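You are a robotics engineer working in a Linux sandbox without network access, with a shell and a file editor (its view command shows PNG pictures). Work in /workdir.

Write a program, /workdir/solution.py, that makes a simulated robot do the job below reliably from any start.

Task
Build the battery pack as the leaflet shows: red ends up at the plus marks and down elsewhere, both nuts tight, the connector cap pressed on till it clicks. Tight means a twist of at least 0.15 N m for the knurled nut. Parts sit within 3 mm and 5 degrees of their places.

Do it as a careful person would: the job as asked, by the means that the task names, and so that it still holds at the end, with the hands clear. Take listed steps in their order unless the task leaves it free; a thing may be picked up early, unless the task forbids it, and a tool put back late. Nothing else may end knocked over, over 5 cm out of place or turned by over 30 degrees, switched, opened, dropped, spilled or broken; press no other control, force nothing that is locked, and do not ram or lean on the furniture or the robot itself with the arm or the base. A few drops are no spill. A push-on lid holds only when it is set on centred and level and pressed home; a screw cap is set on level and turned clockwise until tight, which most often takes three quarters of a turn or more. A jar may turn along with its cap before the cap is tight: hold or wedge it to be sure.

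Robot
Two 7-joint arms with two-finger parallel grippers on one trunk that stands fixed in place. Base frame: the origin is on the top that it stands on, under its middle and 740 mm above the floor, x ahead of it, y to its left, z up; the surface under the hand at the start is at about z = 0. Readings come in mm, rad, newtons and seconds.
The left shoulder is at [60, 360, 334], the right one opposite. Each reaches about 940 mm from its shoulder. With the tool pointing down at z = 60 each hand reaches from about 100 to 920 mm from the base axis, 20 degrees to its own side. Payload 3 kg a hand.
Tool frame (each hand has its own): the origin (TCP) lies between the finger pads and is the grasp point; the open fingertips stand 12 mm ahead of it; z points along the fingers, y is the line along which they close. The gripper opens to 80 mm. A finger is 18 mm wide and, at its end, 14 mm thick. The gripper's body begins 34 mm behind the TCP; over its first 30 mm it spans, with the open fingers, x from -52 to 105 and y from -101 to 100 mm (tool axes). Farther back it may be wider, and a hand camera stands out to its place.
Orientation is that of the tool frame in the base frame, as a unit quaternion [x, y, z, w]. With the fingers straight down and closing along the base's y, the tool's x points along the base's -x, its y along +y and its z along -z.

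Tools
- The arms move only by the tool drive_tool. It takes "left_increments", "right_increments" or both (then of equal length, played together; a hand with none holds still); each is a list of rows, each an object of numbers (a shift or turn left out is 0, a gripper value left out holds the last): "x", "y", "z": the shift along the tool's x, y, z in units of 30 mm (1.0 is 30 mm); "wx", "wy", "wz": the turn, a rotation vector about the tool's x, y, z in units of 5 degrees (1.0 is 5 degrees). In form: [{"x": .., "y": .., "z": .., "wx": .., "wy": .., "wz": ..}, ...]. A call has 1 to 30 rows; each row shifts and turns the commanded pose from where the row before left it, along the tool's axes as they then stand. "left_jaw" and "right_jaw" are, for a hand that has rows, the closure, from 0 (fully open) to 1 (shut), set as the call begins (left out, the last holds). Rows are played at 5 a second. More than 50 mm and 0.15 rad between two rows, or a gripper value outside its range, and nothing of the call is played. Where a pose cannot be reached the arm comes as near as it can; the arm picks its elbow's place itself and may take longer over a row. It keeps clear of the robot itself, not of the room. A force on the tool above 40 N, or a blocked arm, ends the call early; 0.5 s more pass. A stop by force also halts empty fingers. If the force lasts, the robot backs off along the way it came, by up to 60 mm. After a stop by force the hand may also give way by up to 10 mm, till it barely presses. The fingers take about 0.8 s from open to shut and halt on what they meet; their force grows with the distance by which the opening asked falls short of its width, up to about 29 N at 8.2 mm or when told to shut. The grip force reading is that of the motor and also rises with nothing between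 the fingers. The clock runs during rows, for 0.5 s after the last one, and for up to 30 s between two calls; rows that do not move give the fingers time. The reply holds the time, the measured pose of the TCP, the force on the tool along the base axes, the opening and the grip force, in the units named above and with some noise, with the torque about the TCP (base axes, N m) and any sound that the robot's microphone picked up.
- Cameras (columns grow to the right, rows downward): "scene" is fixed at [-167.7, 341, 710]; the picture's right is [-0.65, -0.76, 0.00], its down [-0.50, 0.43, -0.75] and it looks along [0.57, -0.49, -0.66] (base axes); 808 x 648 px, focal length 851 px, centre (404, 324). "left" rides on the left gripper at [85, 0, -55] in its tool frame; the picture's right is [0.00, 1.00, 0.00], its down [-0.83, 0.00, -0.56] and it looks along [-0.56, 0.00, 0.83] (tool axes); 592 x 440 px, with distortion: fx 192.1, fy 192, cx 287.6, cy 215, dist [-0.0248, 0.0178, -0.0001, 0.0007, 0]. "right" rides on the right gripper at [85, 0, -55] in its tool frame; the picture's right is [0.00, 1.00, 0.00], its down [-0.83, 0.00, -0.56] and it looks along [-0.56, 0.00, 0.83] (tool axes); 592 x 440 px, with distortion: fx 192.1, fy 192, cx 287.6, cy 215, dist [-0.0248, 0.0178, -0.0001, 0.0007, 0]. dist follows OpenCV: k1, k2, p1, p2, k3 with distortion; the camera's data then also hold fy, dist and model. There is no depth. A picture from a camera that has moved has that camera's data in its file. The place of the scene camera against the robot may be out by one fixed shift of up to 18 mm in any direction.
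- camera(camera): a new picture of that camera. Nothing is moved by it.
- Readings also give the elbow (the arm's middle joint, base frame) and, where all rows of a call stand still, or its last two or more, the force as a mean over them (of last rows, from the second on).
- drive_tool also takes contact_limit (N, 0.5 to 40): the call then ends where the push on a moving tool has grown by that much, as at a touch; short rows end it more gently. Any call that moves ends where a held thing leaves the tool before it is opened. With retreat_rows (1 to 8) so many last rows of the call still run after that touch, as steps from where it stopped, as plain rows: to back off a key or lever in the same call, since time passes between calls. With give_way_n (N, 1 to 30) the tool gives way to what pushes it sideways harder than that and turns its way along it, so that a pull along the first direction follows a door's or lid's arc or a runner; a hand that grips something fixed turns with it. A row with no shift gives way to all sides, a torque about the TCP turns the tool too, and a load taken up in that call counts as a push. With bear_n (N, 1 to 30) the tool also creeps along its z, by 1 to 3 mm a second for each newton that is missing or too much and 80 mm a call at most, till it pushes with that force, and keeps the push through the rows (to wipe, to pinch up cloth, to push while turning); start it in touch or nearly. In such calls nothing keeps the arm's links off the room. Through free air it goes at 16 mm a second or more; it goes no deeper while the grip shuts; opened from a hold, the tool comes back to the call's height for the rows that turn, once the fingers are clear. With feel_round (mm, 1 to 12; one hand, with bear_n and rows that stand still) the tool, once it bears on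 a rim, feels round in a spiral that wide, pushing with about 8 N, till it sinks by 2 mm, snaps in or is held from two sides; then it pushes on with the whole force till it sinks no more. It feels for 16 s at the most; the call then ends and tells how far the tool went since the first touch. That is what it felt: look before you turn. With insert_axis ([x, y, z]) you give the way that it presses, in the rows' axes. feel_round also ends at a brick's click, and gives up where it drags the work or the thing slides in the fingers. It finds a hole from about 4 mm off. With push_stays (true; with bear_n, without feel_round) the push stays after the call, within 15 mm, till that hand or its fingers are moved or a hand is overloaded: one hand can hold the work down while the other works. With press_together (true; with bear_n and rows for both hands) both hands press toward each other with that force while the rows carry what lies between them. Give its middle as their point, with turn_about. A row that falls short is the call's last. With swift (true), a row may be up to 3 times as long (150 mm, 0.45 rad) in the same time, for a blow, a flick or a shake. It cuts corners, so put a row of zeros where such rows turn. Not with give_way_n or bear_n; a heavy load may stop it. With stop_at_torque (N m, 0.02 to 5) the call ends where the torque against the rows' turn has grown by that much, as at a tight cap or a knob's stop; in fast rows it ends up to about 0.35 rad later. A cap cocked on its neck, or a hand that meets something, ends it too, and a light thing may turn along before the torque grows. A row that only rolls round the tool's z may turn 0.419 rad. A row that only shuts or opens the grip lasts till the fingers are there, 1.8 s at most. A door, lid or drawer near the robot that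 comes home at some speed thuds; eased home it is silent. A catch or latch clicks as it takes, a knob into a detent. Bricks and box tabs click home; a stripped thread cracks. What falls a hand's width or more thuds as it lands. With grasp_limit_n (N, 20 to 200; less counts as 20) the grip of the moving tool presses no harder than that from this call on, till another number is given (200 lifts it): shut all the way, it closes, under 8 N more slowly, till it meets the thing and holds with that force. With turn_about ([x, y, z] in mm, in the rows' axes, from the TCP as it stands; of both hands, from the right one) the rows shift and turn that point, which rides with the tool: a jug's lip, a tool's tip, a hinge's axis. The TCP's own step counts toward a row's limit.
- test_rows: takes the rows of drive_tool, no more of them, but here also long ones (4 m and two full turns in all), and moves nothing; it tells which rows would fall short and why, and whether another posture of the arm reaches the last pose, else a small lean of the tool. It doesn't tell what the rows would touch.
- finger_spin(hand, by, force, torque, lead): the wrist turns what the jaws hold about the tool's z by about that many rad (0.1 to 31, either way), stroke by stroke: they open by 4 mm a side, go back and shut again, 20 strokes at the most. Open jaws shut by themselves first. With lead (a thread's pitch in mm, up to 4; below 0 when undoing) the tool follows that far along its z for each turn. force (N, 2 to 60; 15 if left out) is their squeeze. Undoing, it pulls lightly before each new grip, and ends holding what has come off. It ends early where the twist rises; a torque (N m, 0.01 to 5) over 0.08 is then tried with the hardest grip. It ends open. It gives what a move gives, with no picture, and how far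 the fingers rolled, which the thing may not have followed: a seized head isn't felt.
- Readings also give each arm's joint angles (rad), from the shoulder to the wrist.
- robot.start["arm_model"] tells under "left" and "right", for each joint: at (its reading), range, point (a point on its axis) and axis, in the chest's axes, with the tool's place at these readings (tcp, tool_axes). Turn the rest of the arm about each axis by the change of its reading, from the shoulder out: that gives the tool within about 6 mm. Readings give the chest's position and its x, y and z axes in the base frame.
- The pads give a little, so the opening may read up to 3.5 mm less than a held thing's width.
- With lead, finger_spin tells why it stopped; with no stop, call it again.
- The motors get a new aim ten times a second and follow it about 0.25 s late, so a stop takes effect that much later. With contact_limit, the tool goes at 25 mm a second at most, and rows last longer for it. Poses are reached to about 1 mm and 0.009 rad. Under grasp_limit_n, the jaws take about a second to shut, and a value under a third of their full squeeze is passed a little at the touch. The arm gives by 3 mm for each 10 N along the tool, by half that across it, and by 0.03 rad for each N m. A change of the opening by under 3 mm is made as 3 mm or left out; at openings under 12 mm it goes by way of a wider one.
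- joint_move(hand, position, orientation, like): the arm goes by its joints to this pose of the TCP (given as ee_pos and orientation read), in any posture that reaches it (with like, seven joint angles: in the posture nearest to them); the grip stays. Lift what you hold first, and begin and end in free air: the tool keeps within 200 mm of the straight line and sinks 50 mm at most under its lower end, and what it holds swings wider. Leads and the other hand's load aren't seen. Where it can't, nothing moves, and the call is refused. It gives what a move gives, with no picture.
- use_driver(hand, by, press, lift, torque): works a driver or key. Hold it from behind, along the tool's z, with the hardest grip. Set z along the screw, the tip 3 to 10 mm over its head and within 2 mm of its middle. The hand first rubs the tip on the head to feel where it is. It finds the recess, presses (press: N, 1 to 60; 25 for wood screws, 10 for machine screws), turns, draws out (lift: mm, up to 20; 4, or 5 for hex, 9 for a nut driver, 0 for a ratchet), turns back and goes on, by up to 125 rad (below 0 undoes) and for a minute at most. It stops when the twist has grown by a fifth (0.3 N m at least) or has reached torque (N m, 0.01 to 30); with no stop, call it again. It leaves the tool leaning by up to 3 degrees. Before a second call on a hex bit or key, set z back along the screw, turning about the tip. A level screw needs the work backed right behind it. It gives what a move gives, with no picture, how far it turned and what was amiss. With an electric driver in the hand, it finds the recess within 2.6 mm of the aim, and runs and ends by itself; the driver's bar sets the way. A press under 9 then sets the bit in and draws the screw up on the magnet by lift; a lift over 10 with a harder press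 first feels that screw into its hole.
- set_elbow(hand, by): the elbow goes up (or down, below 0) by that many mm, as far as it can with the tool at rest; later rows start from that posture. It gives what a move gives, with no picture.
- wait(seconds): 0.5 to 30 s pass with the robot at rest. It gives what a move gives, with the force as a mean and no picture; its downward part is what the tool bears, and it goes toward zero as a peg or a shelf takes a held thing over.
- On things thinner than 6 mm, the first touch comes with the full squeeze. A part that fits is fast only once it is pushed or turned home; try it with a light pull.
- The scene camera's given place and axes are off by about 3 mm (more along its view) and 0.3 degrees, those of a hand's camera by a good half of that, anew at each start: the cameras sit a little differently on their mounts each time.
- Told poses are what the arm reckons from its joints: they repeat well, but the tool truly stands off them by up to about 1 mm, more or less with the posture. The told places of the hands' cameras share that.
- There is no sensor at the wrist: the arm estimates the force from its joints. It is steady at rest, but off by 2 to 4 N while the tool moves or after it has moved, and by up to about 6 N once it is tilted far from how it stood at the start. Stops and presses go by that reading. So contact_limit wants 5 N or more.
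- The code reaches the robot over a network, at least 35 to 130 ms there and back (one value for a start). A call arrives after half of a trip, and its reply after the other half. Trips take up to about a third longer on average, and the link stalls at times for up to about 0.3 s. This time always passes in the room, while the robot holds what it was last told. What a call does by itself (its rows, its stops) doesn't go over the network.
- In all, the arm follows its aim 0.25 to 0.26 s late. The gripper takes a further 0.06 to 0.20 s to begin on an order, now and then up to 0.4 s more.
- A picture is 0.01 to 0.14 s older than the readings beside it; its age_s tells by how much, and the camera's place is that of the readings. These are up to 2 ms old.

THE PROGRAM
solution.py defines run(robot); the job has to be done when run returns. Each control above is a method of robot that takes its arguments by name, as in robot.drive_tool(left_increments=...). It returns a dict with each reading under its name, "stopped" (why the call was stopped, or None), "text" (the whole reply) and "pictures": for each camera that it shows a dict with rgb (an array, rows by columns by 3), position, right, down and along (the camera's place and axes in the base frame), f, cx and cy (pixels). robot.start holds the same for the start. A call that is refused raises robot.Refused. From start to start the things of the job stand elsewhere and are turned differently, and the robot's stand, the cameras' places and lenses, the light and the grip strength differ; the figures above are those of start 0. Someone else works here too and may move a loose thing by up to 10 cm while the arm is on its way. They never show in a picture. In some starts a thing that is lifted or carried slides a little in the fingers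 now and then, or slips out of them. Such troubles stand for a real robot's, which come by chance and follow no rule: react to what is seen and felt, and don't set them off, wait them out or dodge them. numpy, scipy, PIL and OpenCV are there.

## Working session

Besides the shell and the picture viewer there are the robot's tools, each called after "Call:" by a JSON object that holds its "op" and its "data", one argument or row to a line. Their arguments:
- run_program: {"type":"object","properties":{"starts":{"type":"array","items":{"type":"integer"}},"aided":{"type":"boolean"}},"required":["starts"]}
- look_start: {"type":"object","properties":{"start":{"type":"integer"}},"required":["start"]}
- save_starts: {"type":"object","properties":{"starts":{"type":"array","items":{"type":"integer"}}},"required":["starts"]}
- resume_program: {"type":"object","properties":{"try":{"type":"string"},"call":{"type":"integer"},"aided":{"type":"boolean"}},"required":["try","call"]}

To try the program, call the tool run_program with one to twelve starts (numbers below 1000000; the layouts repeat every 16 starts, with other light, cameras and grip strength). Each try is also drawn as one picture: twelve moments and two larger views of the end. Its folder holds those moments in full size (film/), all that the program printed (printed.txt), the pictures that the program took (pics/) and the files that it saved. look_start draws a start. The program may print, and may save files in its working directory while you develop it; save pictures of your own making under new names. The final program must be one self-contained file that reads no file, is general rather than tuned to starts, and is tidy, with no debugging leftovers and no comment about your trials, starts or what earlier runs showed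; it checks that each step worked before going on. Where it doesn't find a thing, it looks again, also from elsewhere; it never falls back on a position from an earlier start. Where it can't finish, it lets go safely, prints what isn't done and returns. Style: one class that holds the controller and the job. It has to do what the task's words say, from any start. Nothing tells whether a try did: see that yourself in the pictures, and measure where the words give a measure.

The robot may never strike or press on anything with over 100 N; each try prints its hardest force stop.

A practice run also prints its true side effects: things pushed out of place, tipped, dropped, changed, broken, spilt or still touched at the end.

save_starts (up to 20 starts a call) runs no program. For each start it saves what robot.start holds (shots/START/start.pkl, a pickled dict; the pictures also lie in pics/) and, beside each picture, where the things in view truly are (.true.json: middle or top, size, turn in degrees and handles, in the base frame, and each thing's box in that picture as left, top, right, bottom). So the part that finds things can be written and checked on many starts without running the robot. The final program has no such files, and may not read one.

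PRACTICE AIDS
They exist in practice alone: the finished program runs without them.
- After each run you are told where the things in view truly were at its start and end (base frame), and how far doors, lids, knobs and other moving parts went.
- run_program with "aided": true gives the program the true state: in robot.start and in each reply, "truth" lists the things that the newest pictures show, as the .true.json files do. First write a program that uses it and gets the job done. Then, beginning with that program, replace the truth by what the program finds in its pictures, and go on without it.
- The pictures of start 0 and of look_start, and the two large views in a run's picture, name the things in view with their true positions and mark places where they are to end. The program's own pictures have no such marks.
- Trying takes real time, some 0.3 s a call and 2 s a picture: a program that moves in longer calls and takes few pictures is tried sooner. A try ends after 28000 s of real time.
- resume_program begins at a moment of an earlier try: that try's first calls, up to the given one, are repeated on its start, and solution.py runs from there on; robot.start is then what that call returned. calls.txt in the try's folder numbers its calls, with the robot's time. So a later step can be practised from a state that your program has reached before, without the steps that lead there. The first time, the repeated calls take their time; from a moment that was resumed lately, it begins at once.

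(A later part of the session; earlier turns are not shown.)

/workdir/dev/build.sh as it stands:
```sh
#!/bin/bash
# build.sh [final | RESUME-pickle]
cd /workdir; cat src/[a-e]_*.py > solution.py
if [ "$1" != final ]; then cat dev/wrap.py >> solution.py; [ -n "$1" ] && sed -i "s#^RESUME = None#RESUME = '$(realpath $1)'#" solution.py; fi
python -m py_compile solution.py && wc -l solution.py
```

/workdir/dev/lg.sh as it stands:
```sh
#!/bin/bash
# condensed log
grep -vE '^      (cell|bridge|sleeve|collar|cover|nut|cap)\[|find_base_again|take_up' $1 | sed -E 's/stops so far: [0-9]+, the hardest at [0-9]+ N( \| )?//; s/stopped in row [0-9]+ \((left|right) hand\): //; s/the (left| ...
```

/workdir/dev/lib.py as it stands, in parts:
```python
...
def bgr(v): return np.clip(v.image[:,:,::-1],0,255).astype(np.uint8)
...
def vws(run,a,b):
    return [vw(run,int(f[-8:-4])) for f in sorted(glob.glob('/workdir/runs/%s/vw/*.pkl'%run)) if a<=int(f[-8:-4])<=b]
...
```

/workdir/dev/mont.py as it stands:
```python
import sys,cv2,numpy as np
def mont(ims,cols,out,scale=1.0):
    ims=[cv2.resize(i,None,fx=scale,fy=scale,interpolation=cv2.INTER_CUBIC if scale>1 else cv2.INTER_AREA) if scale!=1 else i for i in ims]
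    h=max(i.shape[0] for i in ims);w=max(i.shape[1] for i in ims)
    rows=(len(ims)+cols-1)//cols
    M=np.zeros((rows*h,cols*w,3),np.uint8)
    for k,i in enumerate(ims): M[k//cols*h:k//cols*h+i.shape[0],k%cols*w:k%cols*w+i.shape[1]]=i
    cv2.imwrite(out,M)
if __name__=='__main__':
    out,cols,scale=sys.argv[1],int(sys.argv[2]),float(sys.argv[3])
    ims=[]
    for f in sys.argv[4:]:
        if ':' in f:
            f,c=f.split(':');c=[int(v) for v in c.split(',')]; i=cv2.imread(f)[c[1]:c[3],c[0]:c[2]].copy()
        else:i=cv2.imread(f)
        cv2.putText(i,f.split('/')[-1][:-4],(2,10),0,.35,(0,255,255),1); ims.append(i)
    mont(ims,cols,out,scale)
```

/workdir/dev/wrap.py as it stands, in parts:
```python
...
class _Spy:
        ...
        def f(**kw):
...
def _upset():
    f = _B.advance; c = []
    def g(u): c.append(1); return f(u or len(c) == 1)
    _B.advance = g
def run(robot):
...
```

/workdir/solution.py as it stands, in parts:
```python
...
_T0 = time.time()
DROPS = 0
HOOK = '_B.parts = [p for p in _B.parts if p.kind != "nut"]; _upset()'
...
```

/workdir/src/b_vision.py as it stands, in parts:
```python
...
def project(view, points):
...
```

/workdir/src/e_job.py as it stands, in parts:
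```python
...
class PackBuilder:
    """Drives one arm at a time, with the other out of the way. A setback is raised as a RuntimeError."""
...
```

```bash
cd /workdir; grep -h "clutter" runs/027_start{1,3,14}/log.txt | awk '{print $NF}' | tr '\n' ' '; python - <<'E'
s=open('/workdir/dev/wrap.py').read()
s=s.replace("""    f = _B.advance; c = []
    def g(u): c.append(1); return f(u or len(c) == 1)
    _B.advance = g""","""    f = PackBuilder.advance; c = []
    def g(s, u): c.append(1); return f(s, u or len(c) == 1)
    PackBuilder.advance = g""")
open('/workdir/dev/wrap.py','w').write(s)
E
cd dev; (OMP_NUM_THREADS=1 timeout 500 python t8.py 0 1 5 14 > /tmp/a.txt &  OMP_NUM_THREADS=1 timeout 500 python t8.py 2 6 7 10 12 > /tmp/b.txt; wait); cut -c1-400 /tmp/a.txt /tmp/b.txt
```

```text
42529 47456 42900 6990 39483 5809 6359 5451 47850 49991 50713 5763 59625 61351 4610 58454 94028 0 38s OK <l> [bridge [ 197 -370    7] 165/-30 > [ 260 -280   21] -90/-30] cel cel cel cel cel cel cel [cell [514 140   9] 177/9 > [440 260   8] 15/9] <r> [cell [440 260   8] 15/-30 > [320 260  32] 0/60] cel <l> sle sle col bri [bridge [248 -74  21] 152/15 > [ 260 -240   21] 105/14] bri cov nut [nut [195  85   9] 0/-19 > [240 100  22] 165/54] nut <r> [cap [ 175 -173    7] 80/45 > [ 400 -280   22] 1
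1 18s OK <l> cel cel cel cel cel cel cel cel <r> sle sle col <l> bri bri cov nut [nut [283 -15  20] -172/34 > [ 420 -280   21] -172/35] nut cap(-103/29>-89/30)
5 18s OK <l> cel cel cel cel cel cel cel cel sle sle col bri [bridge [ 194 -301   15] -180/-15 > [ 260 -260   21] 89/-39] bri cov nut nut cap(-140/40>-90/40)
14 17s OK <l> cel cel cel cel cel cel cel cel sle sle col bri [bridge [ 196 -295   17] -134/-26 > [ 260 -260   21] 89/-40] bri cov <r> nut nut <l> cap(-140/40>-90/40)
2 47s OK <l> [cap [147 -52   7] -5/29 > [400   0  20] 0/30] cel <r> cel cel cel cel cel cel [cell [451 -83  22] 0/-12 > [360 140  22] 57/15] [cell [360 140  22] -122/-30 > [380 160  46] -152/60] cel sle [sleeve [347 273   6] -94/-24 > [320 300  15] -14/57] sle col bri <l> [bridge [ 189 -306   18] -133/-16 > [380 140  21] -90/-35] bri [cover [ 293 -222   24] -90/10 > [ 300 -360    3] 180/10] cov <r
6 45s OK <l> [collar [ 443 -202   23] -84/4 > [ 420 -240   24] -90/5] cel cel cel cel cel cel [cell [178  66   8] 178/15 > [ 260 -280   22] -90/15] [cell [ 260 -280   22] 89/-30 > [ 260 -300   46] 44/60] cel [cell [502  54   9] 0/0 > [520 140   8] -74/0] {shift cell True no10 3s} [cell [520 140   8] 15/0 > [520 120   8] -14/0] [cell [520 120   8] 75/-29 > [360 260  32] 75/59] <r> cel sle sle col b
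7 25s OK <l> cel cel cel cel <r> cel cel cel [cell [500 -78  23] 0/-9 > [ 500 -380    8] 13/20] [cell [ 500 -380    8] -166/-29 > [ 480 -400   32] -136/60] cel sle <l> sle col bri bri cov nut nut [cap [ 283 -116   21] 169/30 > [ 420 -240   21] 165/29] cap(-15/29>-89/30)
10 32s OK <l> cel cel cel cel cel <r> cel cel cel sle [sleeve [191  -6   6] -1/14 > [240 100  20] 104/15] <l> [sleeve [240 100  20] -75/45 > [320 160  28] -134/-45] sle [collar [ 421 -112   23] -92/4 > [ 420 -220   24] -90/5] col bri bri cov <r> nut [nut [263 -15  20] 128/20 > [ 420 -240   21] 130/19] nut [cap [193 -99   7] 15/15 > [ 420 -240   20] 14/14] [cap [ 420 -240   20] 105/39 > [ 420 -260 
12 20s OK <l> <r> cel cel cel cel cel cel cel cel sle sle col <l> bri bri cov [nut [201  95   9] 179/39 > [ 260 -200   22] 104/-35] nut [nut [284  68  21] -175/14 > [ 280 -200   21] 179/15] nut cap(-140/40>-90/40)
```

```bash
cd /workdir; dev/build.sh; sed -i "s/^DROPS = 0/DROPS = 1/" solution.py; grep -n "^DROPS\|^RESUME\|^HOOK" solution.py
```

```text
1979 solution.py
1870:RESUME = None
1872:DROPS = 1
1873:HOOK = ''
```

Call:
{"op": "run_program", "data": {
  "starts": [17,19,21,30],
  "aided": true
}}

```text
start 17: the program ran to its end; ended at 2582 s after 1612 calls; force stops 0; side effects: none; picture: runs/033_start17/film.png
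truly, at the start (base frame, mm): lithium cell middle [362.0, 178.0, 47.0], turned -90.0 degrees; lithium cell middle [376.0, 225.0, 33.0], turned 179.0 degrees; lithium cell middle [480.0, 83.0, 33.0], turned 41.0 degrees; lithium cell middle [424.0, 132.0, 47.0], turned 120.0 degrees; lithium cell middle [362.0, 86.0, 47.0], turned -170.0 degrees; lithium cell middle [424.0, 86.0, 47.0], turned -100.0 degrees; lithium cell middle [438.0, -2.0, 47.0], turned 46.0 degrees; lithium cell middle [397.0, 49.0, 47.0], turned 177.0 degrees; rod sleeve middle [241.0, 155.0, 29.0], turned -34.0 degrees; contact bridge middle [199.0, -16.0, 18.0], turned -33.0 degrees; rod sleeve middle [315.0, 207.0, 29.0], turned -126.0 degrees; contact bridge middle [247.0, -322.0, 22.0], turned -164.0 degrees; cell collar middle [430.0, -268.0, 24.0], turned -90.0 degrees; pack cover middle [344.0, -272.0, 25.0], turned -90.0 degrees; knurled nut middle [284.0, 60.0, 21.0], turned -38.0 degrees; knurled nut middle [283.0, -15.0, 21.0], turned -54.0 degrees
truly, at the end (base frame, mm): lithium cell middle [351.0, -58.0, 52.0], turned -90.0 degrees; lithium cell middle [351.0, -81.0, 52.0], turned 178.0 degrees; lithium cell middle [328.0, -81.0, 52.0], turned -49.0 degrees; lithium cell middle [328.0, -105.0, 52.0], turned -22.0 degrees; lithium cell middle [328.0, -59.0, 52.0], turned -50.0 degrees; lithium cell middle [286.0, -57.0, 37.0], turned 88.0 degrees; lithium cell middle [351.0, -104.0, 52.0], turned -122.0 degrees; lithium cell middle [351.0, -36.0, 52.0], turned 147.0 degrees; rod sleeve middle [339.0, -130.0, 56.0], turned 17.0 degrees; contact bridge middle [191.0, -16.0, 16.0], turned -27.0 degrees; rod sleeve middle [340.0, -10.0, 56.0], turned -125.0 degrees; contact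 bridge middle [247.0, -322.0, 22.0], turned -164.0 degrees; cell collar middle [242.0, -62.0, 34.0], turned -82.0 degrees; pack cover middle [344.0, -272.0, 25.0], turned -90.0 degrees; knurled nut middle [284.0, 60.0, 21.0], turned -38.0 degrees; knurled nut middle [283.0, -15.0, 21.0], turned -54.0 degrees
t=2582 / the cell has slipped out of the fingers / the cell has slipped out of the fingers / the sleeve has slipped out of the fingers / the collar has slipped out of the fingers / the collar has slipped out of the fingers / no collar can be reached / no collar can be reached / Not fitted: collar, bridge, bridge, cover, nut, nut, cap

start 19: the program ran to its end; ended at 2870 s after 1833 calls; force stops 1, the hardest at 40 N; side effects: pk holder tipped; picture: runs/033_start19/film.png
truly, at the start (base frame, mm): lithium cell middle [362.0, 178.0, 47.0], turned -90.0 degrees; lithium cell middle [242.0, 135.0, 47.0], turned -154.0 degrees; lithium cell middle [423.0, -155.0, 47.0], turned 75.0 degrees; lithium cell middle [424.0, 132.0, 47.0], turned 120.0 degrees; lithium cell middle [362.0, 86.0, 47.0], turned -170.0 degrees; lithium cell middle [424.0, 86.0, 47.0], turned -100.0 degrees; lithium cell middle [454.0, -105.0, 47.0], turned -4.0 degrees; lithium cell middle [436.0, -6.0, 47.0], turned -149.0 degrees; rod sleeve middle [232.0, 57.0, 29.0], turned -116.0 degrees; contact bridge middle [267.0, -51.0, 22.0], turned 143.0 degrees; rod sleeve middle [220.0, -198.0, 29.0], turned -142.0 degrees; contact bridge middle [218.0, -357.0, 19.0], turned 152.0 degrees; cell collar middle [430.0, -268.0, 24.0], turned -90.0 degrees; pack cover middle [344.0, -272.0, 25.0], turned -90.0 degrees; knurled nut middle [276.0, 26.0, 21.0], turned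 96.0 degrees; knurled nut middle [195.0, -24.0, 7.0], turned 16.0 degrees
truly, at the end (base frame, mm): lithium cell middle [298.0, 11.0, 56.0], turned -99.0 degrees; lithium cell middle [303.0, 33.0, 56.0], turned 74.0 degrees; lithium cell middle [304.0, 9.0, 34.0], turned 67.0 degrees; lithium cell middle [287.0, -34.0, 56.0], turned -14.0 degrees; lithium cell middle [310.0, 32.0, 34.0], turned 87.0 degrees; lithium cell middle [293.0, -12.0, 56.0], turned -80.0 degrees; rod sleeve middle [283.0, -60.0, 45.0], turned -55.0 degrees; contact bridge middle [254.0, -15.0, 38.0], turned 166.0 degrees; rod sleeve middle [311.0, 57.0, 45.0], turned 70.0 degrees; contact bridge middle [264.0, 30.0, 38.0], turned -104.0 degrees; cell collar middle [273.0, 4.0, 41.0], turned -103.0 degrees; pack cover middle [258.0, 8.0, 40.0], turned -104.0 degrees; knurled nut middle [264.0, -242.0, 24.0], turned 39.0 degrees; knurled nut middle [262.0, 69.0, 38.0], turned -121.0 degrees; connector cap middle [259.0, -145.0, 21.0], turned -141.0 degrees; cell holder middle [290.0, -14.0, 45.0], turned -103.0 degrees
t=2870 / the fingers have missed the bridge / the cell has slipped out of the fingers / the cell has slipped out of the fingers / the sleeve has slipped out of the fingers / the collar has slipped out of the fingers / the bridge has slipped out of the fingers / the cover has slipped out of the fingers / Not fitted: nut, nut, cap

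start 21: the program ran to its end; ended at 2347 s after 1383 calls; force stops 0; side effects: none; picture: runs/033_start21/film.png
truly, at the start (base frame, mm): lithium cell middle [362.0, 178.0, 47.0], turned -90.0 degrees; lithium cell middle [371.0, 227.0, 33.0], turned 124.0 degrees; lithium cell middle [306.0, 54.0, 47.0], turned -55.0 degrees; lithium cell middle [424.0, 132.0, 47.0], turned 120.0 degrees; lithium cell middle [362.0, 86.0, 47.0], turned -170.0 degrees; lithium cell middle [424.0, 86.0, 47.0], turned -100.0 degrees; lithium cell middle [459.0, -137.0, 47.0], turned 118.0 degrees; lithium cell middle [433.0, -33.0, 47.0], turned -48.0 degrees; rod sleeve middle [222.0, 27.0, 29.0], turned 30.0 degrees; contact bridge middle [223.0, -205.0, 22.0], turned -154.0 degrees; rod sleeve middle [200.0, -135.0, 15.0], turned -53.0 degrees; cell collar middle [430.0, -268.0, 24.0], turned -90.0 degrees; pack cover middle [344.0, -272.0, 25.0], turned -90.0 degrees; knurled nut middle [223.0, 91.0, 21.0], turned 14.0 degrees; knurled nut middle [216.0, -16.0, 21.0], turned 116.0 degrees; connector cap middle [237.0, -134.0, 22.0], turned -4.0 degrees
truly, at the end (base frame, mm): lithium cell middle [329.0, -81.0, 52.0], turned -24.0 degrees; lithium cell middle [328.0, -104.0, 52.0], turned 169.0 degrees; lithium cell middle [329.0, -58.0, 52.0], turned 100.0 degrees; lithium cell middle [329.0, -35.0, 52.0], turned 59.0 degrees; rod sleeve middle [341.0, -10.0, 55.0], turned 67.0 degrees; contact bridge middle [340.0, -47.0, 92.0], turned 180.0 degrees; contact bridge middle [340.0, -93.0, 92.0], turned -90.0 degrees; cell collar middle [340.0, -70.0, 80.0], turned -91.0 degrees; pack cover middle [339.0, -70.0, 93.0], turned -90.0 degrees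; knurled nut middle [339.0, -130.0, 103.0], turned -81.0 degrees; knurled nut middle [340.0, -10.0, 103.0], turned 95.0 degrees; connector cap middle [339.0, -158.0, 39.0], turned 89.0 degrees; battery kit leaflet middle [593.0, -56.0, 133.0], turned -93.0 degrees; orange crew t-shirt middle [99.0, -650.0, 30.0], its own corners (two of the hem, then the upper outer ends) [[21.0, -629.0, 2.0], [87.0, -679.0, 5.0], [86.0, -736.0, 1.0], [43.0, -561.0, 1.0]], the middle of its top edge [197.0, -675.0, 9.0], 18% lying open; cell holder middle [340.0, -84.0, 60.0], turned -90.0 degrees; folded orange t-shirt middle [90.0, -1073.0, 31.0], turned -89.0 degrees
t=2347 / the cell has slipped out of the fingers / the cell has slipped out of the fingers / the sleeve has slipped out of the fingers / the collar has slipped out of the fingers / the bridge has slipped out of the fingers / the cover has slipped out of the fingers / the nut has slipped out of the fingers / The pack is built.

start 30: the program ran to its end; ended at 2976 s after 1684 calls; force stops 0; side effects: none; picture: runs/033_start30/film.png
truly, at the start (base frame, mm): lithium cell middle [362.0, 178.0, 47.0], turned -90.0 degrees; lithium cell middle [288.0, 7.0, 47.0], turned -98.0 degrees; lithium cell middle [483.0, 16.0, 33.0], turned 75.0 degrees; lithium cell middle [424.0, 132.0, 47.0], turned 120.0 degrees; lithium cell middle [362.0, 86.0, 47.0], turned -170.0 degrees; lithium cell middle [424.0, 86.0, 47.0], turned -100.0 degrees; lithium cell middle [457.0, -37.0, 47.0], turned -153.0 degrees; lithium cell middle [406.0, -97.0, 47.0], turned -54.0 degrees; rod sleeve middle [221.0, 222.0, 15.0], turned -54.0 degrees; contact bridge middle [225.0, -164.0, 22.0], turned 107.0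 degrees; rod sleeve middle [399.0, 227.0, 15.0], turned -101.0 degrees; contact bridge middle [196.0, -295.0, 17.0], turned -129.0 degrees; cell collar middle [422.0, -290.0, 24.0], turned 78.0 degrees; pack cover middle [344.0, -272.0, 25.0], turned -90.0 degrees; knurled nut middle [238.0, 130.0, 21.0], turned -136.0 degrees; knurled nut middle [255.0, 82.0, 21.0], turned -11.0 degrees
truly, at the end (base frame, mm): lithium cell middle [329.0, -35.0, 52.0], turned -52.0 degrees; lithium cell middle [329.0, -81.0, 52.0], turned -45.0 degrees; lithium cell middle [328.0, -104.0, 52.0], turned 119.0 degrees; lithium cell middle [329.0, -58.0, 52.0], turned -85.0 degrees; contact bridge middle [340.0, -47.0, 92.0], turned 89.0 degrees; rod sleeve middle [340.0, -10.0, 55.0], turned -35.0 degrees; contact bridge middle [340.0, -92.0, 92.0], turned 89.0 degrees; cell collar middle [341.0, -70.0, 80.0], turned 89.0 degrees; pack cover middle [341.0, -69.0, 93.0], turned -90.0 degrees; knurled nut middle [341.0, -10.0, 103.0], turned -37.0 degrees; knurled nut middle [340.0, -130.0, 103.0], turned -3.0 degrees; connector cap middle [339.0, -158.0, 39.0], turned 89.0 degrees; battery kit leaflet middle [608.0, -78.0, 133.0], turned -90.0 degrees; orange crew t-shirt middle [98.0, -650.0, 30.0], its own corners (two of the hem, then the upper outer ends) [[21.0, -629.0, 2.0], [87.0, -679.0, 5.0], [86.0, -736.0, 1.0], [43.0, -561.0, 1.0]], the middle of its top edge [197.0, -675.0, 9.0], 18% lying open; cell holder middle [340.0, -84.0, 60.0], turned -90.0 degrees; folded orange t-shirt middle [90.0, -1073.0, 31.0], turned -89.0 degrees
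t=2976 / the cell has slipped out of the fingers / the cell has slipped out of the fingers / the cell has slipped out of the fingers / the sleeve has slipped out of the fingers / the sleeve has slipped out of the fingers / the collar has slipped out of the fingers / the bridge has slipped out of the fingers / The pack is built.
```

```bash
cd /workdir; dev/lg.sh runs/033_start17/log.txt | awk '/DROP collar/{p=1} p' | head -90
```

```text
DROP collar [-3.7 -2.6 0. ]
Setback: the collar has slipped out of the fingers
[823 1201s left] recover
[823 1201s left] withdraw
[840 1225s left] examine collar[0. 0. 39.5] 0.45
 near_place collar s0.14 e0.24 d[4.7 -4.9 6.4 -11.2 0.8 -0.1] true-est [-102.9 12.8 -52.5]
[840 1225s left] survey 
 base [340.3 -69.9 40.5 0 0.1 -90.1] missing {'bridge': 1, 'collar': 1} clutter 41931
[865 1257s left] survey 
 base [340.6 -69.9 40.5 0 0.1 -90.1] missing {'bridge': 1, 'collar': 1} clutter 15875
[904 1353s left] examine collar[0. 0. 39.5] 0.33
 near_place collar s0.14 e0.25 d[-6.3 2.8 -0.5 1.2 2.1 0.1] true-est [-92.1 5. -45.5]
[904 1353s left] survey 
 base [340.4 -69.8 40.6 -0.1 0.1 -90. ] missing {'bridge': 1, 'collar': 1} clutter 69935
[950 1399s left] withdraw
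[971 1465s right] examine collar[0. 0. 39.5] 0.33
 near_place collar s0.13 e0.24 d[-6.7 -2.4 0.3 0.9 3.9 0.4] true-est [-91.4 10.8 -46.4]
[971 1465s right] survey 
[1014 1508s right] inspect bridge[140.2 -554.2 18.5] up[0.4 -0.2 0.9]
 test: right hand would fall short: row 2, 3 (row 2: the arm would meet the robot's body; short by 266.0 mm and 0.227 rad; another posture of the arm reaches the last pos
 test: right hand would fall short: row 3, 4 (row 3: the arm would meet the robot's body; short by 327.0 mm and 0.297 rad; another posture of the arm reaches the last pos
 test: right hand would fall short: row 4, 5 (row 4: the arm would meet the robot's body; short by 312.0 mm and 0.0 rad; another posture of the arm reaches the last pose)
 test: right hand would fall short: row 3, 4 (row 3: the arm would meet the robot's body; short by 314.0 mm and 0.349 rad; another posture of the arm reaches the last pos
 test: right hand would fall short: row 3, 4 (row 3: the arm would meet the robot's body; short by 354.0 mm and 0.384 rad; another posture of the arm reaches the last pos
 test: right hand would fall short: row 3, 4 (row 3: the arm would meet the robot's body; short by 314.0 mm and 0.349 rad; another posture of the arm reaches the last pos
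 test: right hand would fall short: row 3, 4 (row 3: the arm would meet the robot's body; short by 354.0 mm and 0.384 rad; another posture of the arm reaches the last pos
 test: right hand would fall short: row 2, 3 (row 2: the arm would meet the robot's body; short by 266.0 mm and 0.227 rad; another posture of the arm reaches the last pos
 test: right hand would fall short: row 3, 4 (row 3: the arm would meet the robot's body; short by 327.0 mm and 0.297 rad; another posture of the arm reaches the last pos
 test: right hand would fall short: row 4, 5 (row 4: the arm would meet the robot's body; short by 312.0 mm and 0.0 rad; another posture of the arm reaches the last pose)
 base [340.2 -70.2 40.6 0 0.1 -90. ] missing {'collar': 1} clutter 50187
Setback: no collar can be reached
[1024 1508s right] recover
[1024 1508s right] withdraw
[1041 1566s right] examine collar[0. 0. 39.5] 0.45
 near_place collar s0.12 e0.23 d[-6.4 -2.6 0.6 0.6 3. 0.5] true-est [-91.7 11. -46.6]
[1041 1566s right] survey 
 base [340.1 -70.3 40.6 0 0.1 -90.1] missing {'bridge': 1, 'collar': 1} clutter 38781
[1066 1596s right] survey 
 base [340.3 -70.3 40.6 0 0.1 -89.9] missing {'bridge': 1, 'collar': 1} clutter 13939
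[1105 1692s right] examine collar[0. 0. 39.5] 0.33
 near_place collar s0.12 e0.22 d[-6.5 -2.6 0.5 0.7 3.3 0.3] true-est [-91.7 11. -46.6]
[1105 1692s right] survey 
[1148 1738s right] inspect bridge[152.5 -548.6 24.3] up[0.4 -0.2 0.9]
 base [340.2 -70.3 40.6 0 0.1 -90. ] missing {'collar': 1} clutter 47669
[1157 1778s right] withdraw
 test: right hand would fall short: row 2, 3, 4, 5 (row 2: the arm would meet the robot's body; short by 10.0 mm and 0.035 rad; another posture of the arm reaches the las
 test: right hand would fall short: row 2, 3, 4, 5, 6 (row 2: joint 2, 4 at its end (1 is at the shoulder); short by 162.0 mm and 0.401 rad; another posture of the arm re
 test: right hand would fall short: row 2, 3, 4, 5, 6, 7 (row 2: joint 2, 4 at its end (1 is at the shoulder); short by 416.0 mm and 0.0 rad; another posture of the arm r
[1181 1818s left] examine collar[0. 0. 39.5] 0.33
 near_place collar s0.13 e0.23 d[4.5 -5.2 6.7 -11.4 1.8 0. ] true-est [-102.8 12.9 -52.8]
[1181 1818s left] survey 
 base [340.4 -69.8 40.6 0 0.1 -89.9] missing {'bridge': 1, 'collar': 1} clutter 76997
Setback: no collar can be reached
[1227 1865s left] recover
[1227 1865s left] withdraw
[1244 1920s left] examine collar[0. 0. 39.5] 0.45
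 near_place collar s0.14 e0.24 d[4.8 -5. 6.6 -11. 1.3 -0.1] true-est [-103.2 12.9 -52.6]
[1244 1920s left] survey 
 base [340.4 -69.9 40.6 0 0.1 -90. ] missing {'bridge': 1, 'collar': 1} clutter 42459
[1269 1952s left] survey 
 base [340.5 -70. 40.6 0 0.1 -90. ] missing {'bridge': 1, 'collar': 1} clutter 16256
[1308 2048s left] examine collar[0. 0. 39.5] 0.33
 near_place collar s0.14 e0.24 d[4.8 -4.9 7.1 -10.5 2. -0.2] true-est [-103.2 12.7 -53.2]
[1308 2048s left] survey 
 base [340.5 -69.8 40.6 0 0.1 -90. ] missing {'bridge': 1, 'collar': 1} clutter 70871
[1354 2096s left] withdraw
[1375 2162s right] examine collar[0. 0. 39.5] 0.33
 near_place collar s0.12 e0.23 d[-8.8 -2.8 6.9 0. 15.3 -0.1] true-est [-89.5 11.2 -53. ]
[1375 2162s right] survey 
[1418 2208s right] inspect bridge[140.7 -539.6 23.1] up[-0.1 0.3 1. ]
 base [340.2 -70.3 40.6 0 0.1 -90.1] missing {'collar': 1} clutter 49925
Setback: no collar can be reached
[1418 2208s right] recover
[1418 2208s right] withdraw
[1435 2264s right] examine collar[0. 0. 39.5] 0.45
 near_place collar s0.13 e0.23 d[-6.7 -2.5 0.2 0.3 3.5 0.3] true-est [-91.4 10.9 -46.2]
[1435 2264s right] survey 
 base [340.2 -70.4 40.6 0 0.1 -90.1] missing {'bridge': 1, 'collar': 1} clutter 42657
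[1460 2295s right] survey 
 base [340.1 -70.2 40.6 0 0.1 -90.1] missing {'bridge': 1, 'collar': 1} clutter 13506
[1499 2391s right] examine collar[0. 0. 39.5] 0.33
 near_place collar s0.12 e0.22 d[-6.3 -2.6 0.2 0.6 3.4 0 ] true-est [-91.9 11. -46.3]
[1499 2391s right] survey 
[1542 2435s right] inspect bridge[151.9 -537.3 24.4] up[0.3 0.1 0.9]
 base [340. -70.3 40.6 0 0.1 -90.1] missing {'collar': 1} clutter 48791
[1542 2435s right] withdraw
[1563 2501s left] examine collar[0. 0. 39.5] 0.33
 near_place collar s0.14 e0.25 d[-1.6 4.8 -1.2 -0.6 0.2 0.4] true-est [-96.7 2.9 -44.8]
[1563 2501s left] survey 
 base [340.5 -69.8 40.6 0 0.2 -89.9] missing {'bridge': 1, 'collar': 1} clutter 76263
```

```bash
cd /workdir; dev/lg.sh runs/033_start19/log.txt | awk '/DROP cover/{p=1} p' | head -90
```

```text
DROP cover [0 0. -0.]
Setback: the cover has slipped out of the fingers
[1021 1478s left] recover
[1021 1478s left] withdraw
[1038 1503s left] examine cover[0. 0. 52.5] 0.45
 near_place cover s0.62 e0.70 d[0 0.3 -0.2 -0.4 0 -0.4] true-est [0.6 0.5 0.6]
[1038 1503s left] survey 
 base [339.2 -69.8 40.1 0 0. -89.8] missing {} clutter 43088
[1065 1528s left] pick nut[275.7 25.7 21. ] up[0 0. 1.] grip([275.7 25.6 28. ] 2/0 w20 o32 c0.0) 
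 pick.refit nut e0.72 c0.88 s0.66 d[-0.1 0. 0. 0 0. 0. ] true-est [0.4 0.3 0 ]
[1076 1557s left] fit_in nut[-60. 0. 62.5] [339.1 -9.8 107.1]
 held nut s0.61 d[0.1 -0.4 0.5 0. 0. 0. ] true-est [0.2 -0.2 -0.7]
DROP nut [0.5 -3.6 0 ]
Setback: the nut has slipped out of the fingers
[1082 1563s left] recover
[1082 1563s left] withdraw
[1099 1588s left] keep_upright 
[1099 1588s left] examine nut[-60. 0. 62.5] 0.45
 near_place nut s0.32 e0.36 d[-1.7 -10.5 6.9 10. 1.1 0 ] true-est [-0.4 -3.6 -3.6]
[1099 1588s left] examine nut[60. 0. 62.5] 0.45
 near_place nut s0.21 e0.23 d[0. 9.1 8.3 -0.3 2.9 0. ] true-est [-2.7 96.9 -4.9]
[1099 1588s left] survey 
 base [339.3 -70. 40.1 -0.1 0. -89.8] missing {'nut': 1} clutter 53533
[1124 1613s left] survey 
 base [339.3 -69.7 40.1 0 0. -90.1] missing {'nut': 1} clutter 5767
[1163 1710s left] keep_upright 
[1163 1710s left] examine nut[-60. 0. 62.5] 0.33
 near_place nut s0.34 e0.37 d[-2.2 -10.6 6.7 11.8 16.1 -1.6] true-est [-0.1 -3.5 -3.3]
[1163 1710s left] survey 
 base [339.1 -70. 40.1 0 0.1 -89.7] missing {} clutter 76573
[1211 1748s left] pick nut[337.1 -20.5 109.3] up[-0.2 -0.3 0.9] grip([338.5 -21.6 117.9] -22/0 w20 o32 c0.7) 
 pick.refit nut e0.33 c0.91 s0.31 d[-0.7 -0.1 -1.7 -3.1 0.4 1. ] true-est [0.7 -3.4 -1.6]
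[1222 1782s left] put_down [420. -240. 21.]
 drive_ [344.9 -34.5 138.7] F [1.5, 2.5, 1.8] w 27.3 the force on the tool passed its limit at 40 N (the readings are from after the stop)
Setback: the left arm fell short: the force on the tool passed its limit at 40 N (the readings are from after the stop); the commanded pose is now the measured one
[1224 1783s left] recover
[1224 1783s left] set_aside
[1226 1784s left] put_down [420. -240. 21.7]
 held nut s0.10 d[0 0. -0.1 0 0 0. ] true-est [-219.1 152.8 -118.8]
 drive_ [418.9 -239.5 28.6] F [0.6, 1.9, 2.8] w 17.3 touch
 put_down.refit nut e0.18 c0.00 s0.05 d[2.2 -2.2 0 0 0. 0. ] true-est [-222.2 155.2 -11.7]
[1236 1798s left] inspect nut[422.2 -242.2 21.7] up[0. 0 1.]
[1249 1828s left] withdraw
[1266 1857s left] keep_upright 
Setback: the pack was leaning
[1280 1878s left] recover
[1280 1878s left] withdraw
[1297 1902s left] keep_upright 
[1297 1902s left] examine nut[-60. 0. 62.5] 0.45
 near_place nut s0.18 e0.25 d[11.8 1.5 7.4 16.9 2.1 0.2] true-est [-156.2 -16.5 -103.1]
[1297 1902s left] examine nut[60. 0. 62.5] 0.45
 near_place nut s0.20 e0.23 d[5.8 -3.1 -1.6 16.4 -3.3 0 ] true-est [-145.2 45.1 -91. ]
[1297 1902s left] survey 
[1322 1928s left] inspect nut[199.3 -87.2 9.8] up[1. 0 0.]
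 base [339.5 -68.4 40.1 0 0. -90.2] missing {} clutter 47349
[1331 1970s left] pick nut[199.7 -87. 9.8] up[1. 0 0.] grip([199.7 -87. 13.6] 0/0 w14 o33 c5.0) 
 pick.refit nut e0.65 c0.74 s0.53 d[-0.1 0.1 0. 0 0 0.2] true-est [0.4 -0.1 0.2]
[1341 1989s left] put_down [260. -240. 23.8]
 held nut s0.28 d[-3.1 0.8 -2.1 0. 0 0 ] true-est [3.7 -1.8 2.6]
 drive_ [263.8 -240.7 27.3] F [0.5, 1.8, 1.9] w 19.4 touch
 put_down.refit nut e0.32 c0.85 s0.28 d[-0.1 0.9 0 0 0. -2.3] true-est [4.1 -1.9 0.2]
[1350 2002s left] inspect nut[259.9 -239.1 23.8] up[1. 0 -0.]
[1359 2018s left] pick nut[194.8 -24.3 7. ] up[0. 0. 1.] grip([194.8 -24.3 14. ] -3/0 w20 o32 c0.0) 
 pick.refit nut e0.79 c0.85 s0.71 d[-0.2 0 0. 0 0 0 ] true-est [0.4 0.4 0 ]
[1373 2040s left] fit_in nut[-60. 0. 62.5] [339.8 -8.4 107.1]
 held nut s0.59 d[-0.2 0.2 0. 0 0. 0. ] true-est [0.8 0.7 0.2]
 fit_in.fit base e0.37 c0.87 s0.33 d[0.7 -0.4 0 0. 0. -0.4]
Setback: the left arm fell short: None
[1379 2047s left] recover
[1379 2047s left] set_aside
Setback: the left arm fell short: None
[1380 2048s left] recover
[1380 2048s left] set_aside
[1382 2049s left] put_down [420. -240. 21.]
 held nut s0.63 d[0.1 -0.4 -0.1 0 0. 0. ] true-est [0.3 0.3 0.6]
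 drive_ [420.1 -240. 28.3] F [0.6, 3.1, 2.4] w 18.6 touch
 put_down.refit nut e0.83 c0.69 s0.65 d[0.4 -0.1 0 0 0. 0 ] true-est [0.6 0.1 0. ]
[1391 2062s left] withdraw
[1394 2068s left] survey 
 base [339.6 -69. 40.1 0 0. -90.8] missing {} clutter 5541
 test: left hand would fall short: row 2 (row 2: the arm is stretched; short by 15.0 mm and 0.611 rad; another posture of the arm reaches the last pose)
[1422 2086s left] pick nut[420.4 -240.1 21. ] up[0 0. 1.] grip([420.4 -240.1 28. ] -171/0 w20 o32 c0.0) 
 pick.refit nut e0.71 c0.92 s0.67 d[0.3 0.1 0. 0. 0. 0 ] true-est [0.4 0. 0. ]
[1433 2116s left] fit_in nut[-60. 0. 62.5] [340.5 -9. 107.1]
 held nut s0.61 d[-0.3 0.3 -0.1 0. 0 0 ] true-est [0.5 -0.4 -0.1]
 fit_in.fit base e0.35 c0.86 s0.31 d[-0.4 -0.4 0. 0. 0 -0.3]
 drive_ [340.3 -9.8 123.5] F [-0.2, 1.6, 2.4] w 18.6 touch
 drive_* [344.1 -5.8 124. ] F [-6.2, -0.2, 8.5] w 18.6 went: [3.6, 3.9, 0.5]
 drive_ [344.2 -6. 123.6] F [-0.6, 3.8, 4.1] w 18.9 touch
 drive_* [339.5 -8.5 122.4] F [-0.8, 3.8, 9.8] w 18.9 went: [-5.0, -2.7, -1.1]
```

```bash
cd /workdir/dev; cat > t34.py <<'E'
from lib import *
V=vws('033_start17',815,866)
print([v.n for v in V])
for v in (V[0],V[-1]):
  print([(t['name'][-6:],t['centre'],t['tilt'],t['yaw']) for t in v.truth if any(k in t['name'] for k in ('cell','collar','bridge'))])
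ims=[]
for v in V[1:5]+V[6:8]+V[10:12]:
    uv=project(v,np.array([280,-60,40.])).astype(int)
    im=bgr(v);c=cv2.getRectSubPix(im,(220,220),(float(uv[0]),float(uv[1])));ims.append(cv2.resize(c,(400,400),interpolation=cv2.INTER_CUBIC))
cv2.imwrite('/workdir/v/a.png',np.vstack([np.hstack(ims[:4]),np.hstack(ims[4:])]))
E
OMP_NUM_THREADS=1 python t34.py; ./lg.sh ../runs/033_start17/log.txt | awk '/DROP collar/{exit} /DROP|Setback|examine|near_place|confirm.fit/{print}' | tail -40
```

```text
[820, 830, 834, 837, 840, 844, 847, 850, 853, 856, 859, 862, 865]
[('m cell', [351.0, -58.0, 52.0], 180, -90.0), ('m cell', [351.0, -81.0, 52.0], 0, 178.0), ('m cell', [328.0, -81.0, 52.0], 0, -49.0), ('m cell', [328.0, -105.0, 52.0], 180, -22.0), ('m cell', [328.0, -59.0, 52.0], 180, -50.0), ('m cell', [286.0, -57.0, 37.0], 62, 88.0), ('m cell', [351.0, -104.0, 52.0], 180, -122.0), ('m cell', [351.0, -36.0, 52.0], 0, 147.0), ('bridge', [198.0, -16.0, 17.0], 21, -33.0), ('bridge', [247.0, -322.0, 22.0], 0, -164.0), ('collar', [340.0, -68.0, 131.0], 0, -90.0)]
[('m cell', [351.0, -58.0, 52.0], 180, -90.0), ('m cell', [351.0, -81.0, 52.0], 0, 178.0), ('m cell', [328.0, -81.0, 52.0], 0, -49.0), ('m cell', [328.0, -105.0, 52.0], 180, -22.0), ('m cell', [328.0, -59.0, 52.0], 180, -50.0), ('m cell', [286.0, -57.0, 37.0], 62, 88.0), ('m cell', [351.0, -104.0, 52.0], 180, -122.0), ('m cell', [351.0, -36.0, 52.0], 0, 147.0), ('bridge', [191.0, -16.0, 16.0], 18, -27.0), ('bridge', [247.0, -322.0, 22.0], 0, -164.0), ('collar', [242.0, -62.0, 34.0], 150, -82.0)]
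 confirm.fit cell e0.75 c0.96 s0.72 d[-0.6 0.1 0. 0 0 0. ] true-est [0.7 0.5 0 ]
 confirm.fit cell e0.79 c0.92 s0.75 d[-0.6 0.1 0 0. 0 0 ] true-est [-0.4 -0.5 0 ]
DROP cell [2. -3.3 0. ]
Setback: the cell has slipped out of the fingers
[188 291s left] examine cell[-11.5 -11.5 11.5] 0.45
 near_place cell s0.35 e0.37 d[-5.1 5.4 8.6 -7.9 -18.2 -1. ] true-est [-1.9 1.2 6.4]
[188 291s left] examine cell[-11.5 11.5 11.5] 0.45
 near_place cell s0.22 e0.33 d[-10.3 1.5 -1.2 -2.6 -2.4 0. ] true-est [9.2 21.2 1.2]
 confirm.fit cell e0.56 c0.50 s0.37 d[-0.6 1. 0 0 0. 0. ] true-est [-0.6 -1.3 0 ]
 confirm.fit cell e0.52 c0.71 s0.41 d[-0.6 -0.1 0 0 0. 0. ] true-est [-0.5 -0.3 0 ]
 confirm.fit cell e0.69 c0.90 s0.64 d[0.5 0.5 0. 0. 0 0 ] true-est [-1.6 0.2 0 ]
 confirm.fit cell e0.72 c0.88 s0.66 d[-0.2 0.7 0 0 0. 0. ] true-est [-1. -0.1 0 ]
 confirm.fit cell e0.71 c0.96 s0.69 d[0.2 0.5 0. 0 0 0. ] true-est [-1.3 0.1 0 ]
DROP cell [0 0. -0.]
Setback: the cell has slipped out of the fingers
[385 573s left] examine cell[34.5 -11.5 11.5] 0.45
 near_place cell s0.56 e0.64 d[0.2 -0.3 -0.7 -0.2 -0.7 0 ] true-est [-1.2 -0.2 0.7]
 confirm.fit cell e0.68 c0.80 s0.59 d[0. 0.4 0 0 0 0. ] true-est [-1. 0. 0.]
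DROP sleeve [22.4 -11.2 0. ]
Setback: the sleeve has slipped out of the fingers
[635 902s right] examine sleeve[-60. 0. 15.] 0.45
 near_place sleeve s0.27 e0.35 d[9.9 -9.5 0.6 0.7 3.8 0. ] true-est [12.9 0.1 -0.2]
[635 902s right] examine sleeve[60. 0. 15.] 0.45
 near_place sleeve s0.11 e0.36 d[2.8 6.9 -0.9 3.9 -1. 0 ] true-est [20. 103.7 1.4]
 confirm.fit sleeve e0.67 c0.90 s0.63 d[0 0.2 0 0. 0 0 ] true-est [-0.2 0.4 0.4]
 confirm.fit sleeve e0.62 c0.71 s0.50 d[-0.3 0.1 0 0 0 0 ] true-est [-1.2 0.1 0.5]
Setback: the collar has slipped out of the fingers
[780 1118s left] examine collar[0. 0. 39.5] 0.45
 near_place collar s0.14 e0.25 d[5.1 -2.8 0. 0.8 -1.7 0 ] true-est [84.5 -195.4 -56. ]
```

View /workdir/v/a.png

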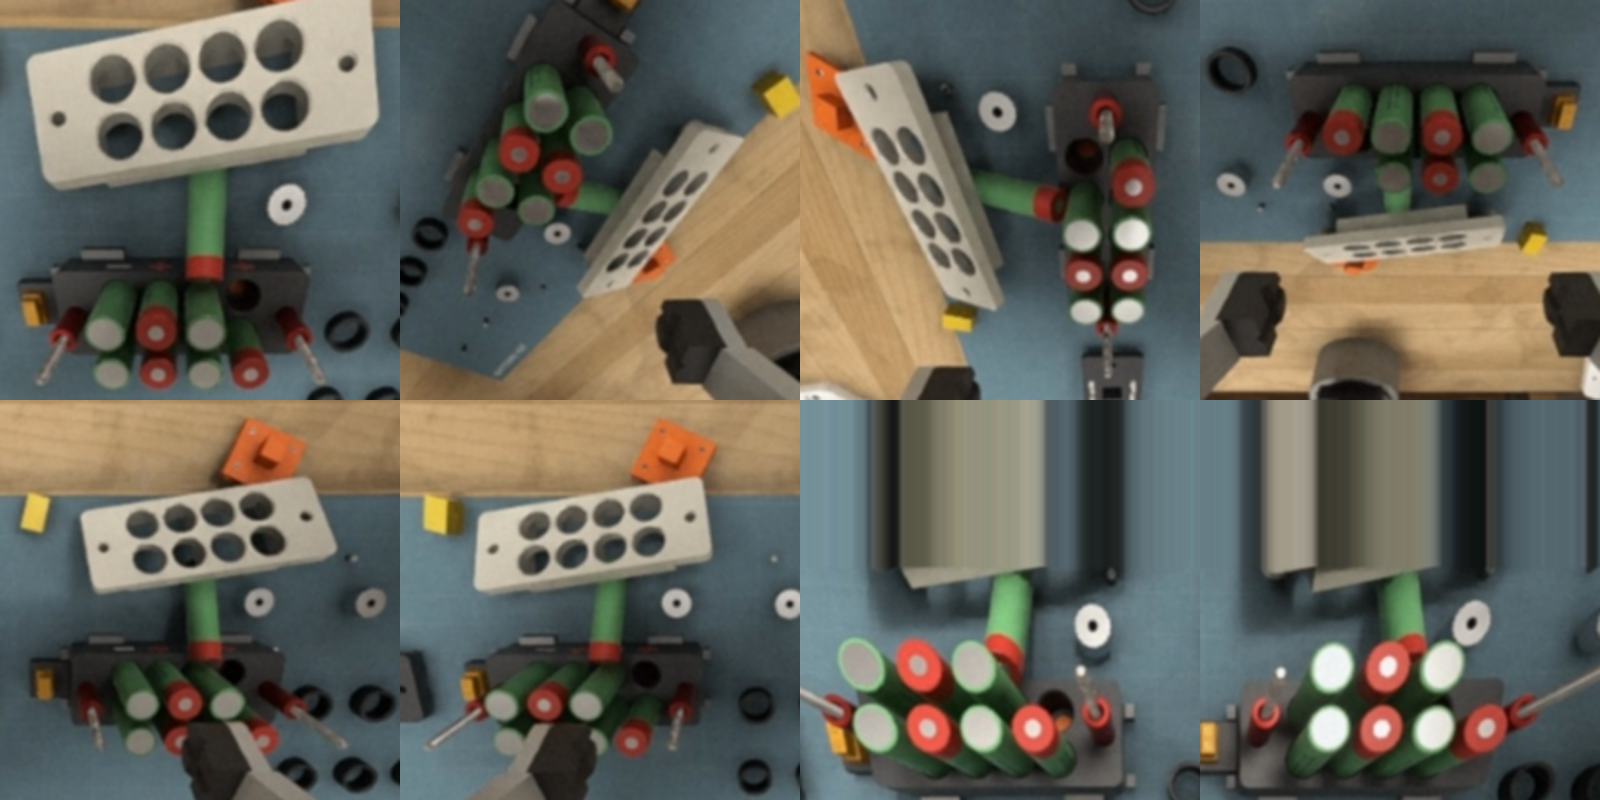

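```bash
cd /workdir; for f in runs/01[5-9]_*/log.txt runs/02[0-7]_*/log.txt; do grep -q DROP $f && continue; awk -v f=${f:5:12} '/slipped out/{print f, $3, "|", substr(a,1,60), "|", substr(b,1,150)} {if($0 ~ /^\[/ && $0 !~ /take_up/) a=$0; b=$0}' $f | sed -E 's/ +/ /g; s/cpu[0-9]+ //; s/stopped in row//'; done; ls -d runs/01[5-9]_* runs/02[0-7]_* | wc -l
```

```text
021_start1/l cell | [141 229s left] pick cell[438.5 -2. 46.5] up[ 0. -0 | drive_ [439.4 -2.2 100.5] F [-0.5, 1.9, 0.3] w 0.0  3 (left hand): the held thing left the tool
021_start1/l cell | [317 431s left] fit_in cell[ 34.5 -11.5 11.5] [ 329.4 | drive_ [342.3 5.2 187.6] F [-0.1, 2.5, 0.7] w 0.0 heard: thud, thud |  9 (left hand): the held thing left the tool
022_start2/l cell | [229 331s right] pick cell[312.1 227.6 46.5] up[-0. | drive_ [312.1 226.7 100.9] F [1.8, -1.9, -0.9] w 0.0  3 (right hand): the held thing left the tool
022_start2/l cell | [370 498s right] fit_in cell[ 34.5 -11.5 11.5] [278. | drive_ [330.9 71.9 189. ] F [1.1, -1.0, -0.9] w 0.0 heard: thud |  12 (right hand): the held thing left the tool
022_start2/l cell | [402 523s right] pick cell[313.2 226.9 46.5] up[-0. | drive_ [313. 226.5 100.6] F [1.0, -1.2, -1.2] w 0.0  3 (right hand): the held thing left the tool
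022_start2/l cell | [507 667s right] put_down [ 380. -100. 23.] | drive_ [379.9 -99.8 136.9] F [1.4, -1.8, -0.1] w 0.0 heard: thud |  11 (right hand): the held thing left the tool
022_start2/l collar | [729 953s right] pick collar[ 384.5 -243.6 24. ] up | drive_ [ 384.4 -245.3 47.5] F [1.3, -1.6, -1.8] w 28.8  3 (right hand): the held thing left the tool
022_start8/l cell | [209 285s right] pick cell[217.4 175.8 46.5] up[0. 0. | drive_ [216.5 174.6 101.2] F [-0.5, 0.1, 0.0] w 0.0  3 (right hand): the held thing left the tool
022_start8/l collar | [461 562s right] fit_in collar[ 0. 0. 39.5] [340.7 | [461 562s cpu103 right] fit_in collar[ 0. 0. 39.5] [340.7 -69.4 79.6]
024_start10/ sleeve | [351 484s right] put_down [240. 100. 20.2] | drive_ [240. 100.4 136.5] F [-1.8, -0.5, -1.1] w 0.0 heard: thud |  18 (right hand): the held thing left the tool
024_start10/ collar | [469 658s left] put_down [ 420. -220. 24.] | drive_ [ 421.4 -211.4 136.2] F [2.0, 0.2, 0.5] w 0.0  4 (left hand): the held thing left the tool
025_start0/l bridge | [115 203s left] put_down [ 260. -280. 21.5] | drive_ [ 241.3 -308.4 144. ] F [0.5, -1.4, -1.1] w 0.0 heard: thud |  13 (left hand): the held thing left the tool
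025_start0/l cell | [203 309s left] pick cell[423.7 85.9 46.5] up[-0. | drive_ [424.1 85.3 101.6] F [-0.7, -1.1, -0.8] w 0.0  3 (left hand): the held thing left the tool
025_start0/l cell | [364 539s left] pick cell[423.5 86.1 46.5] up[-0. | drive_ [424.3 86.4 101.2] F [-1.0, -0.5, -1.7] w 0.0  3 (left hand): the held thing left the tool
025_start15/ cell | [224 365s left] fit_in cell[ 11.5 -11.5 11.5] [327.9 | drive_ [415.3 19.1 187.6] F [0.0, 1.7, 0.4] w 0.0 heard: thud |  6 (left hand): the held thing left the tool
025_start8/l cell | [311 451s right] put_down [ 460. -400. 9.] | drive_ [ 492.2 -121.2 154. ] F [-0.3, 0.7, 0.2] w 0.0  4 (right hand): the held thing left the tool
025_start8/l collar | [374 548s right] put_down [ 480. -400. 10.] | drive_ [ 470.6 -375.6 136.7] F [-0.4, 0.7, -0.6] w 5.0 heard: thud |  7 (right hand): the held thing left the tool
026_start0/l cell | [581 913s left] fit_in cell[ 11.5 -11.5 11.5] [328.8 | drive_ [227.8 -12.2 190.5] F [-0.7, 1.6, -0.2] w 0.0 heard: thud |  7 (left hand): the held thing left the tool
026_start0/l collar | [705 1092s left] pick collar[ 414.2 -304.3 24. ] up | drive_ [ 416.6 -363.6 48.4] F [-0.4, -0.6, -2.3] w 36.5  3 (left hand): the held thing left the tool
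026_start15/ sleeve | [362 525s left] fit_in sleeve[60. 0. 15.] [ 339.4 -1 | drive_ [326.2 77.9 152.1] F [0.8, 0.9, 0.2] w 0.0 heard: thud |  8 (left hand): the held thing left the tool
027_start14/ nut | [1186 2136s right] put_down [ 400. -260. 23.7] | drive_ [ 403.7 -262.5 137. ] F [-0.5, -1.0, 1.5] w 0.0  3 (right hand): the held thing left the tool
027_start4/l cell | [283 412s left] pick cell[424.4 81.2 46.5] up[-0. | drive_ [424.4 81.5 101.3] F [-0.2, 0.6, 1.2] w 0.0  3 (left hand): the held thing left the tool
027_start4/l cell | [410 618s left] put_down [420. 200. 32.5] | drive_ [409.1 199.4 147.8] F [0.3, 0.0, 0.7] w 0.0  7 (left hand): the held thing left the tool
027_start8/l cell | [320 496s right] put_down [ 460. -400. 9.] | drive_ [ 489.5 -141.9 152.3] F [-1.4, -0.1, 0.8] w 0.0  5 (right hand): the held thing left the tool
36
```

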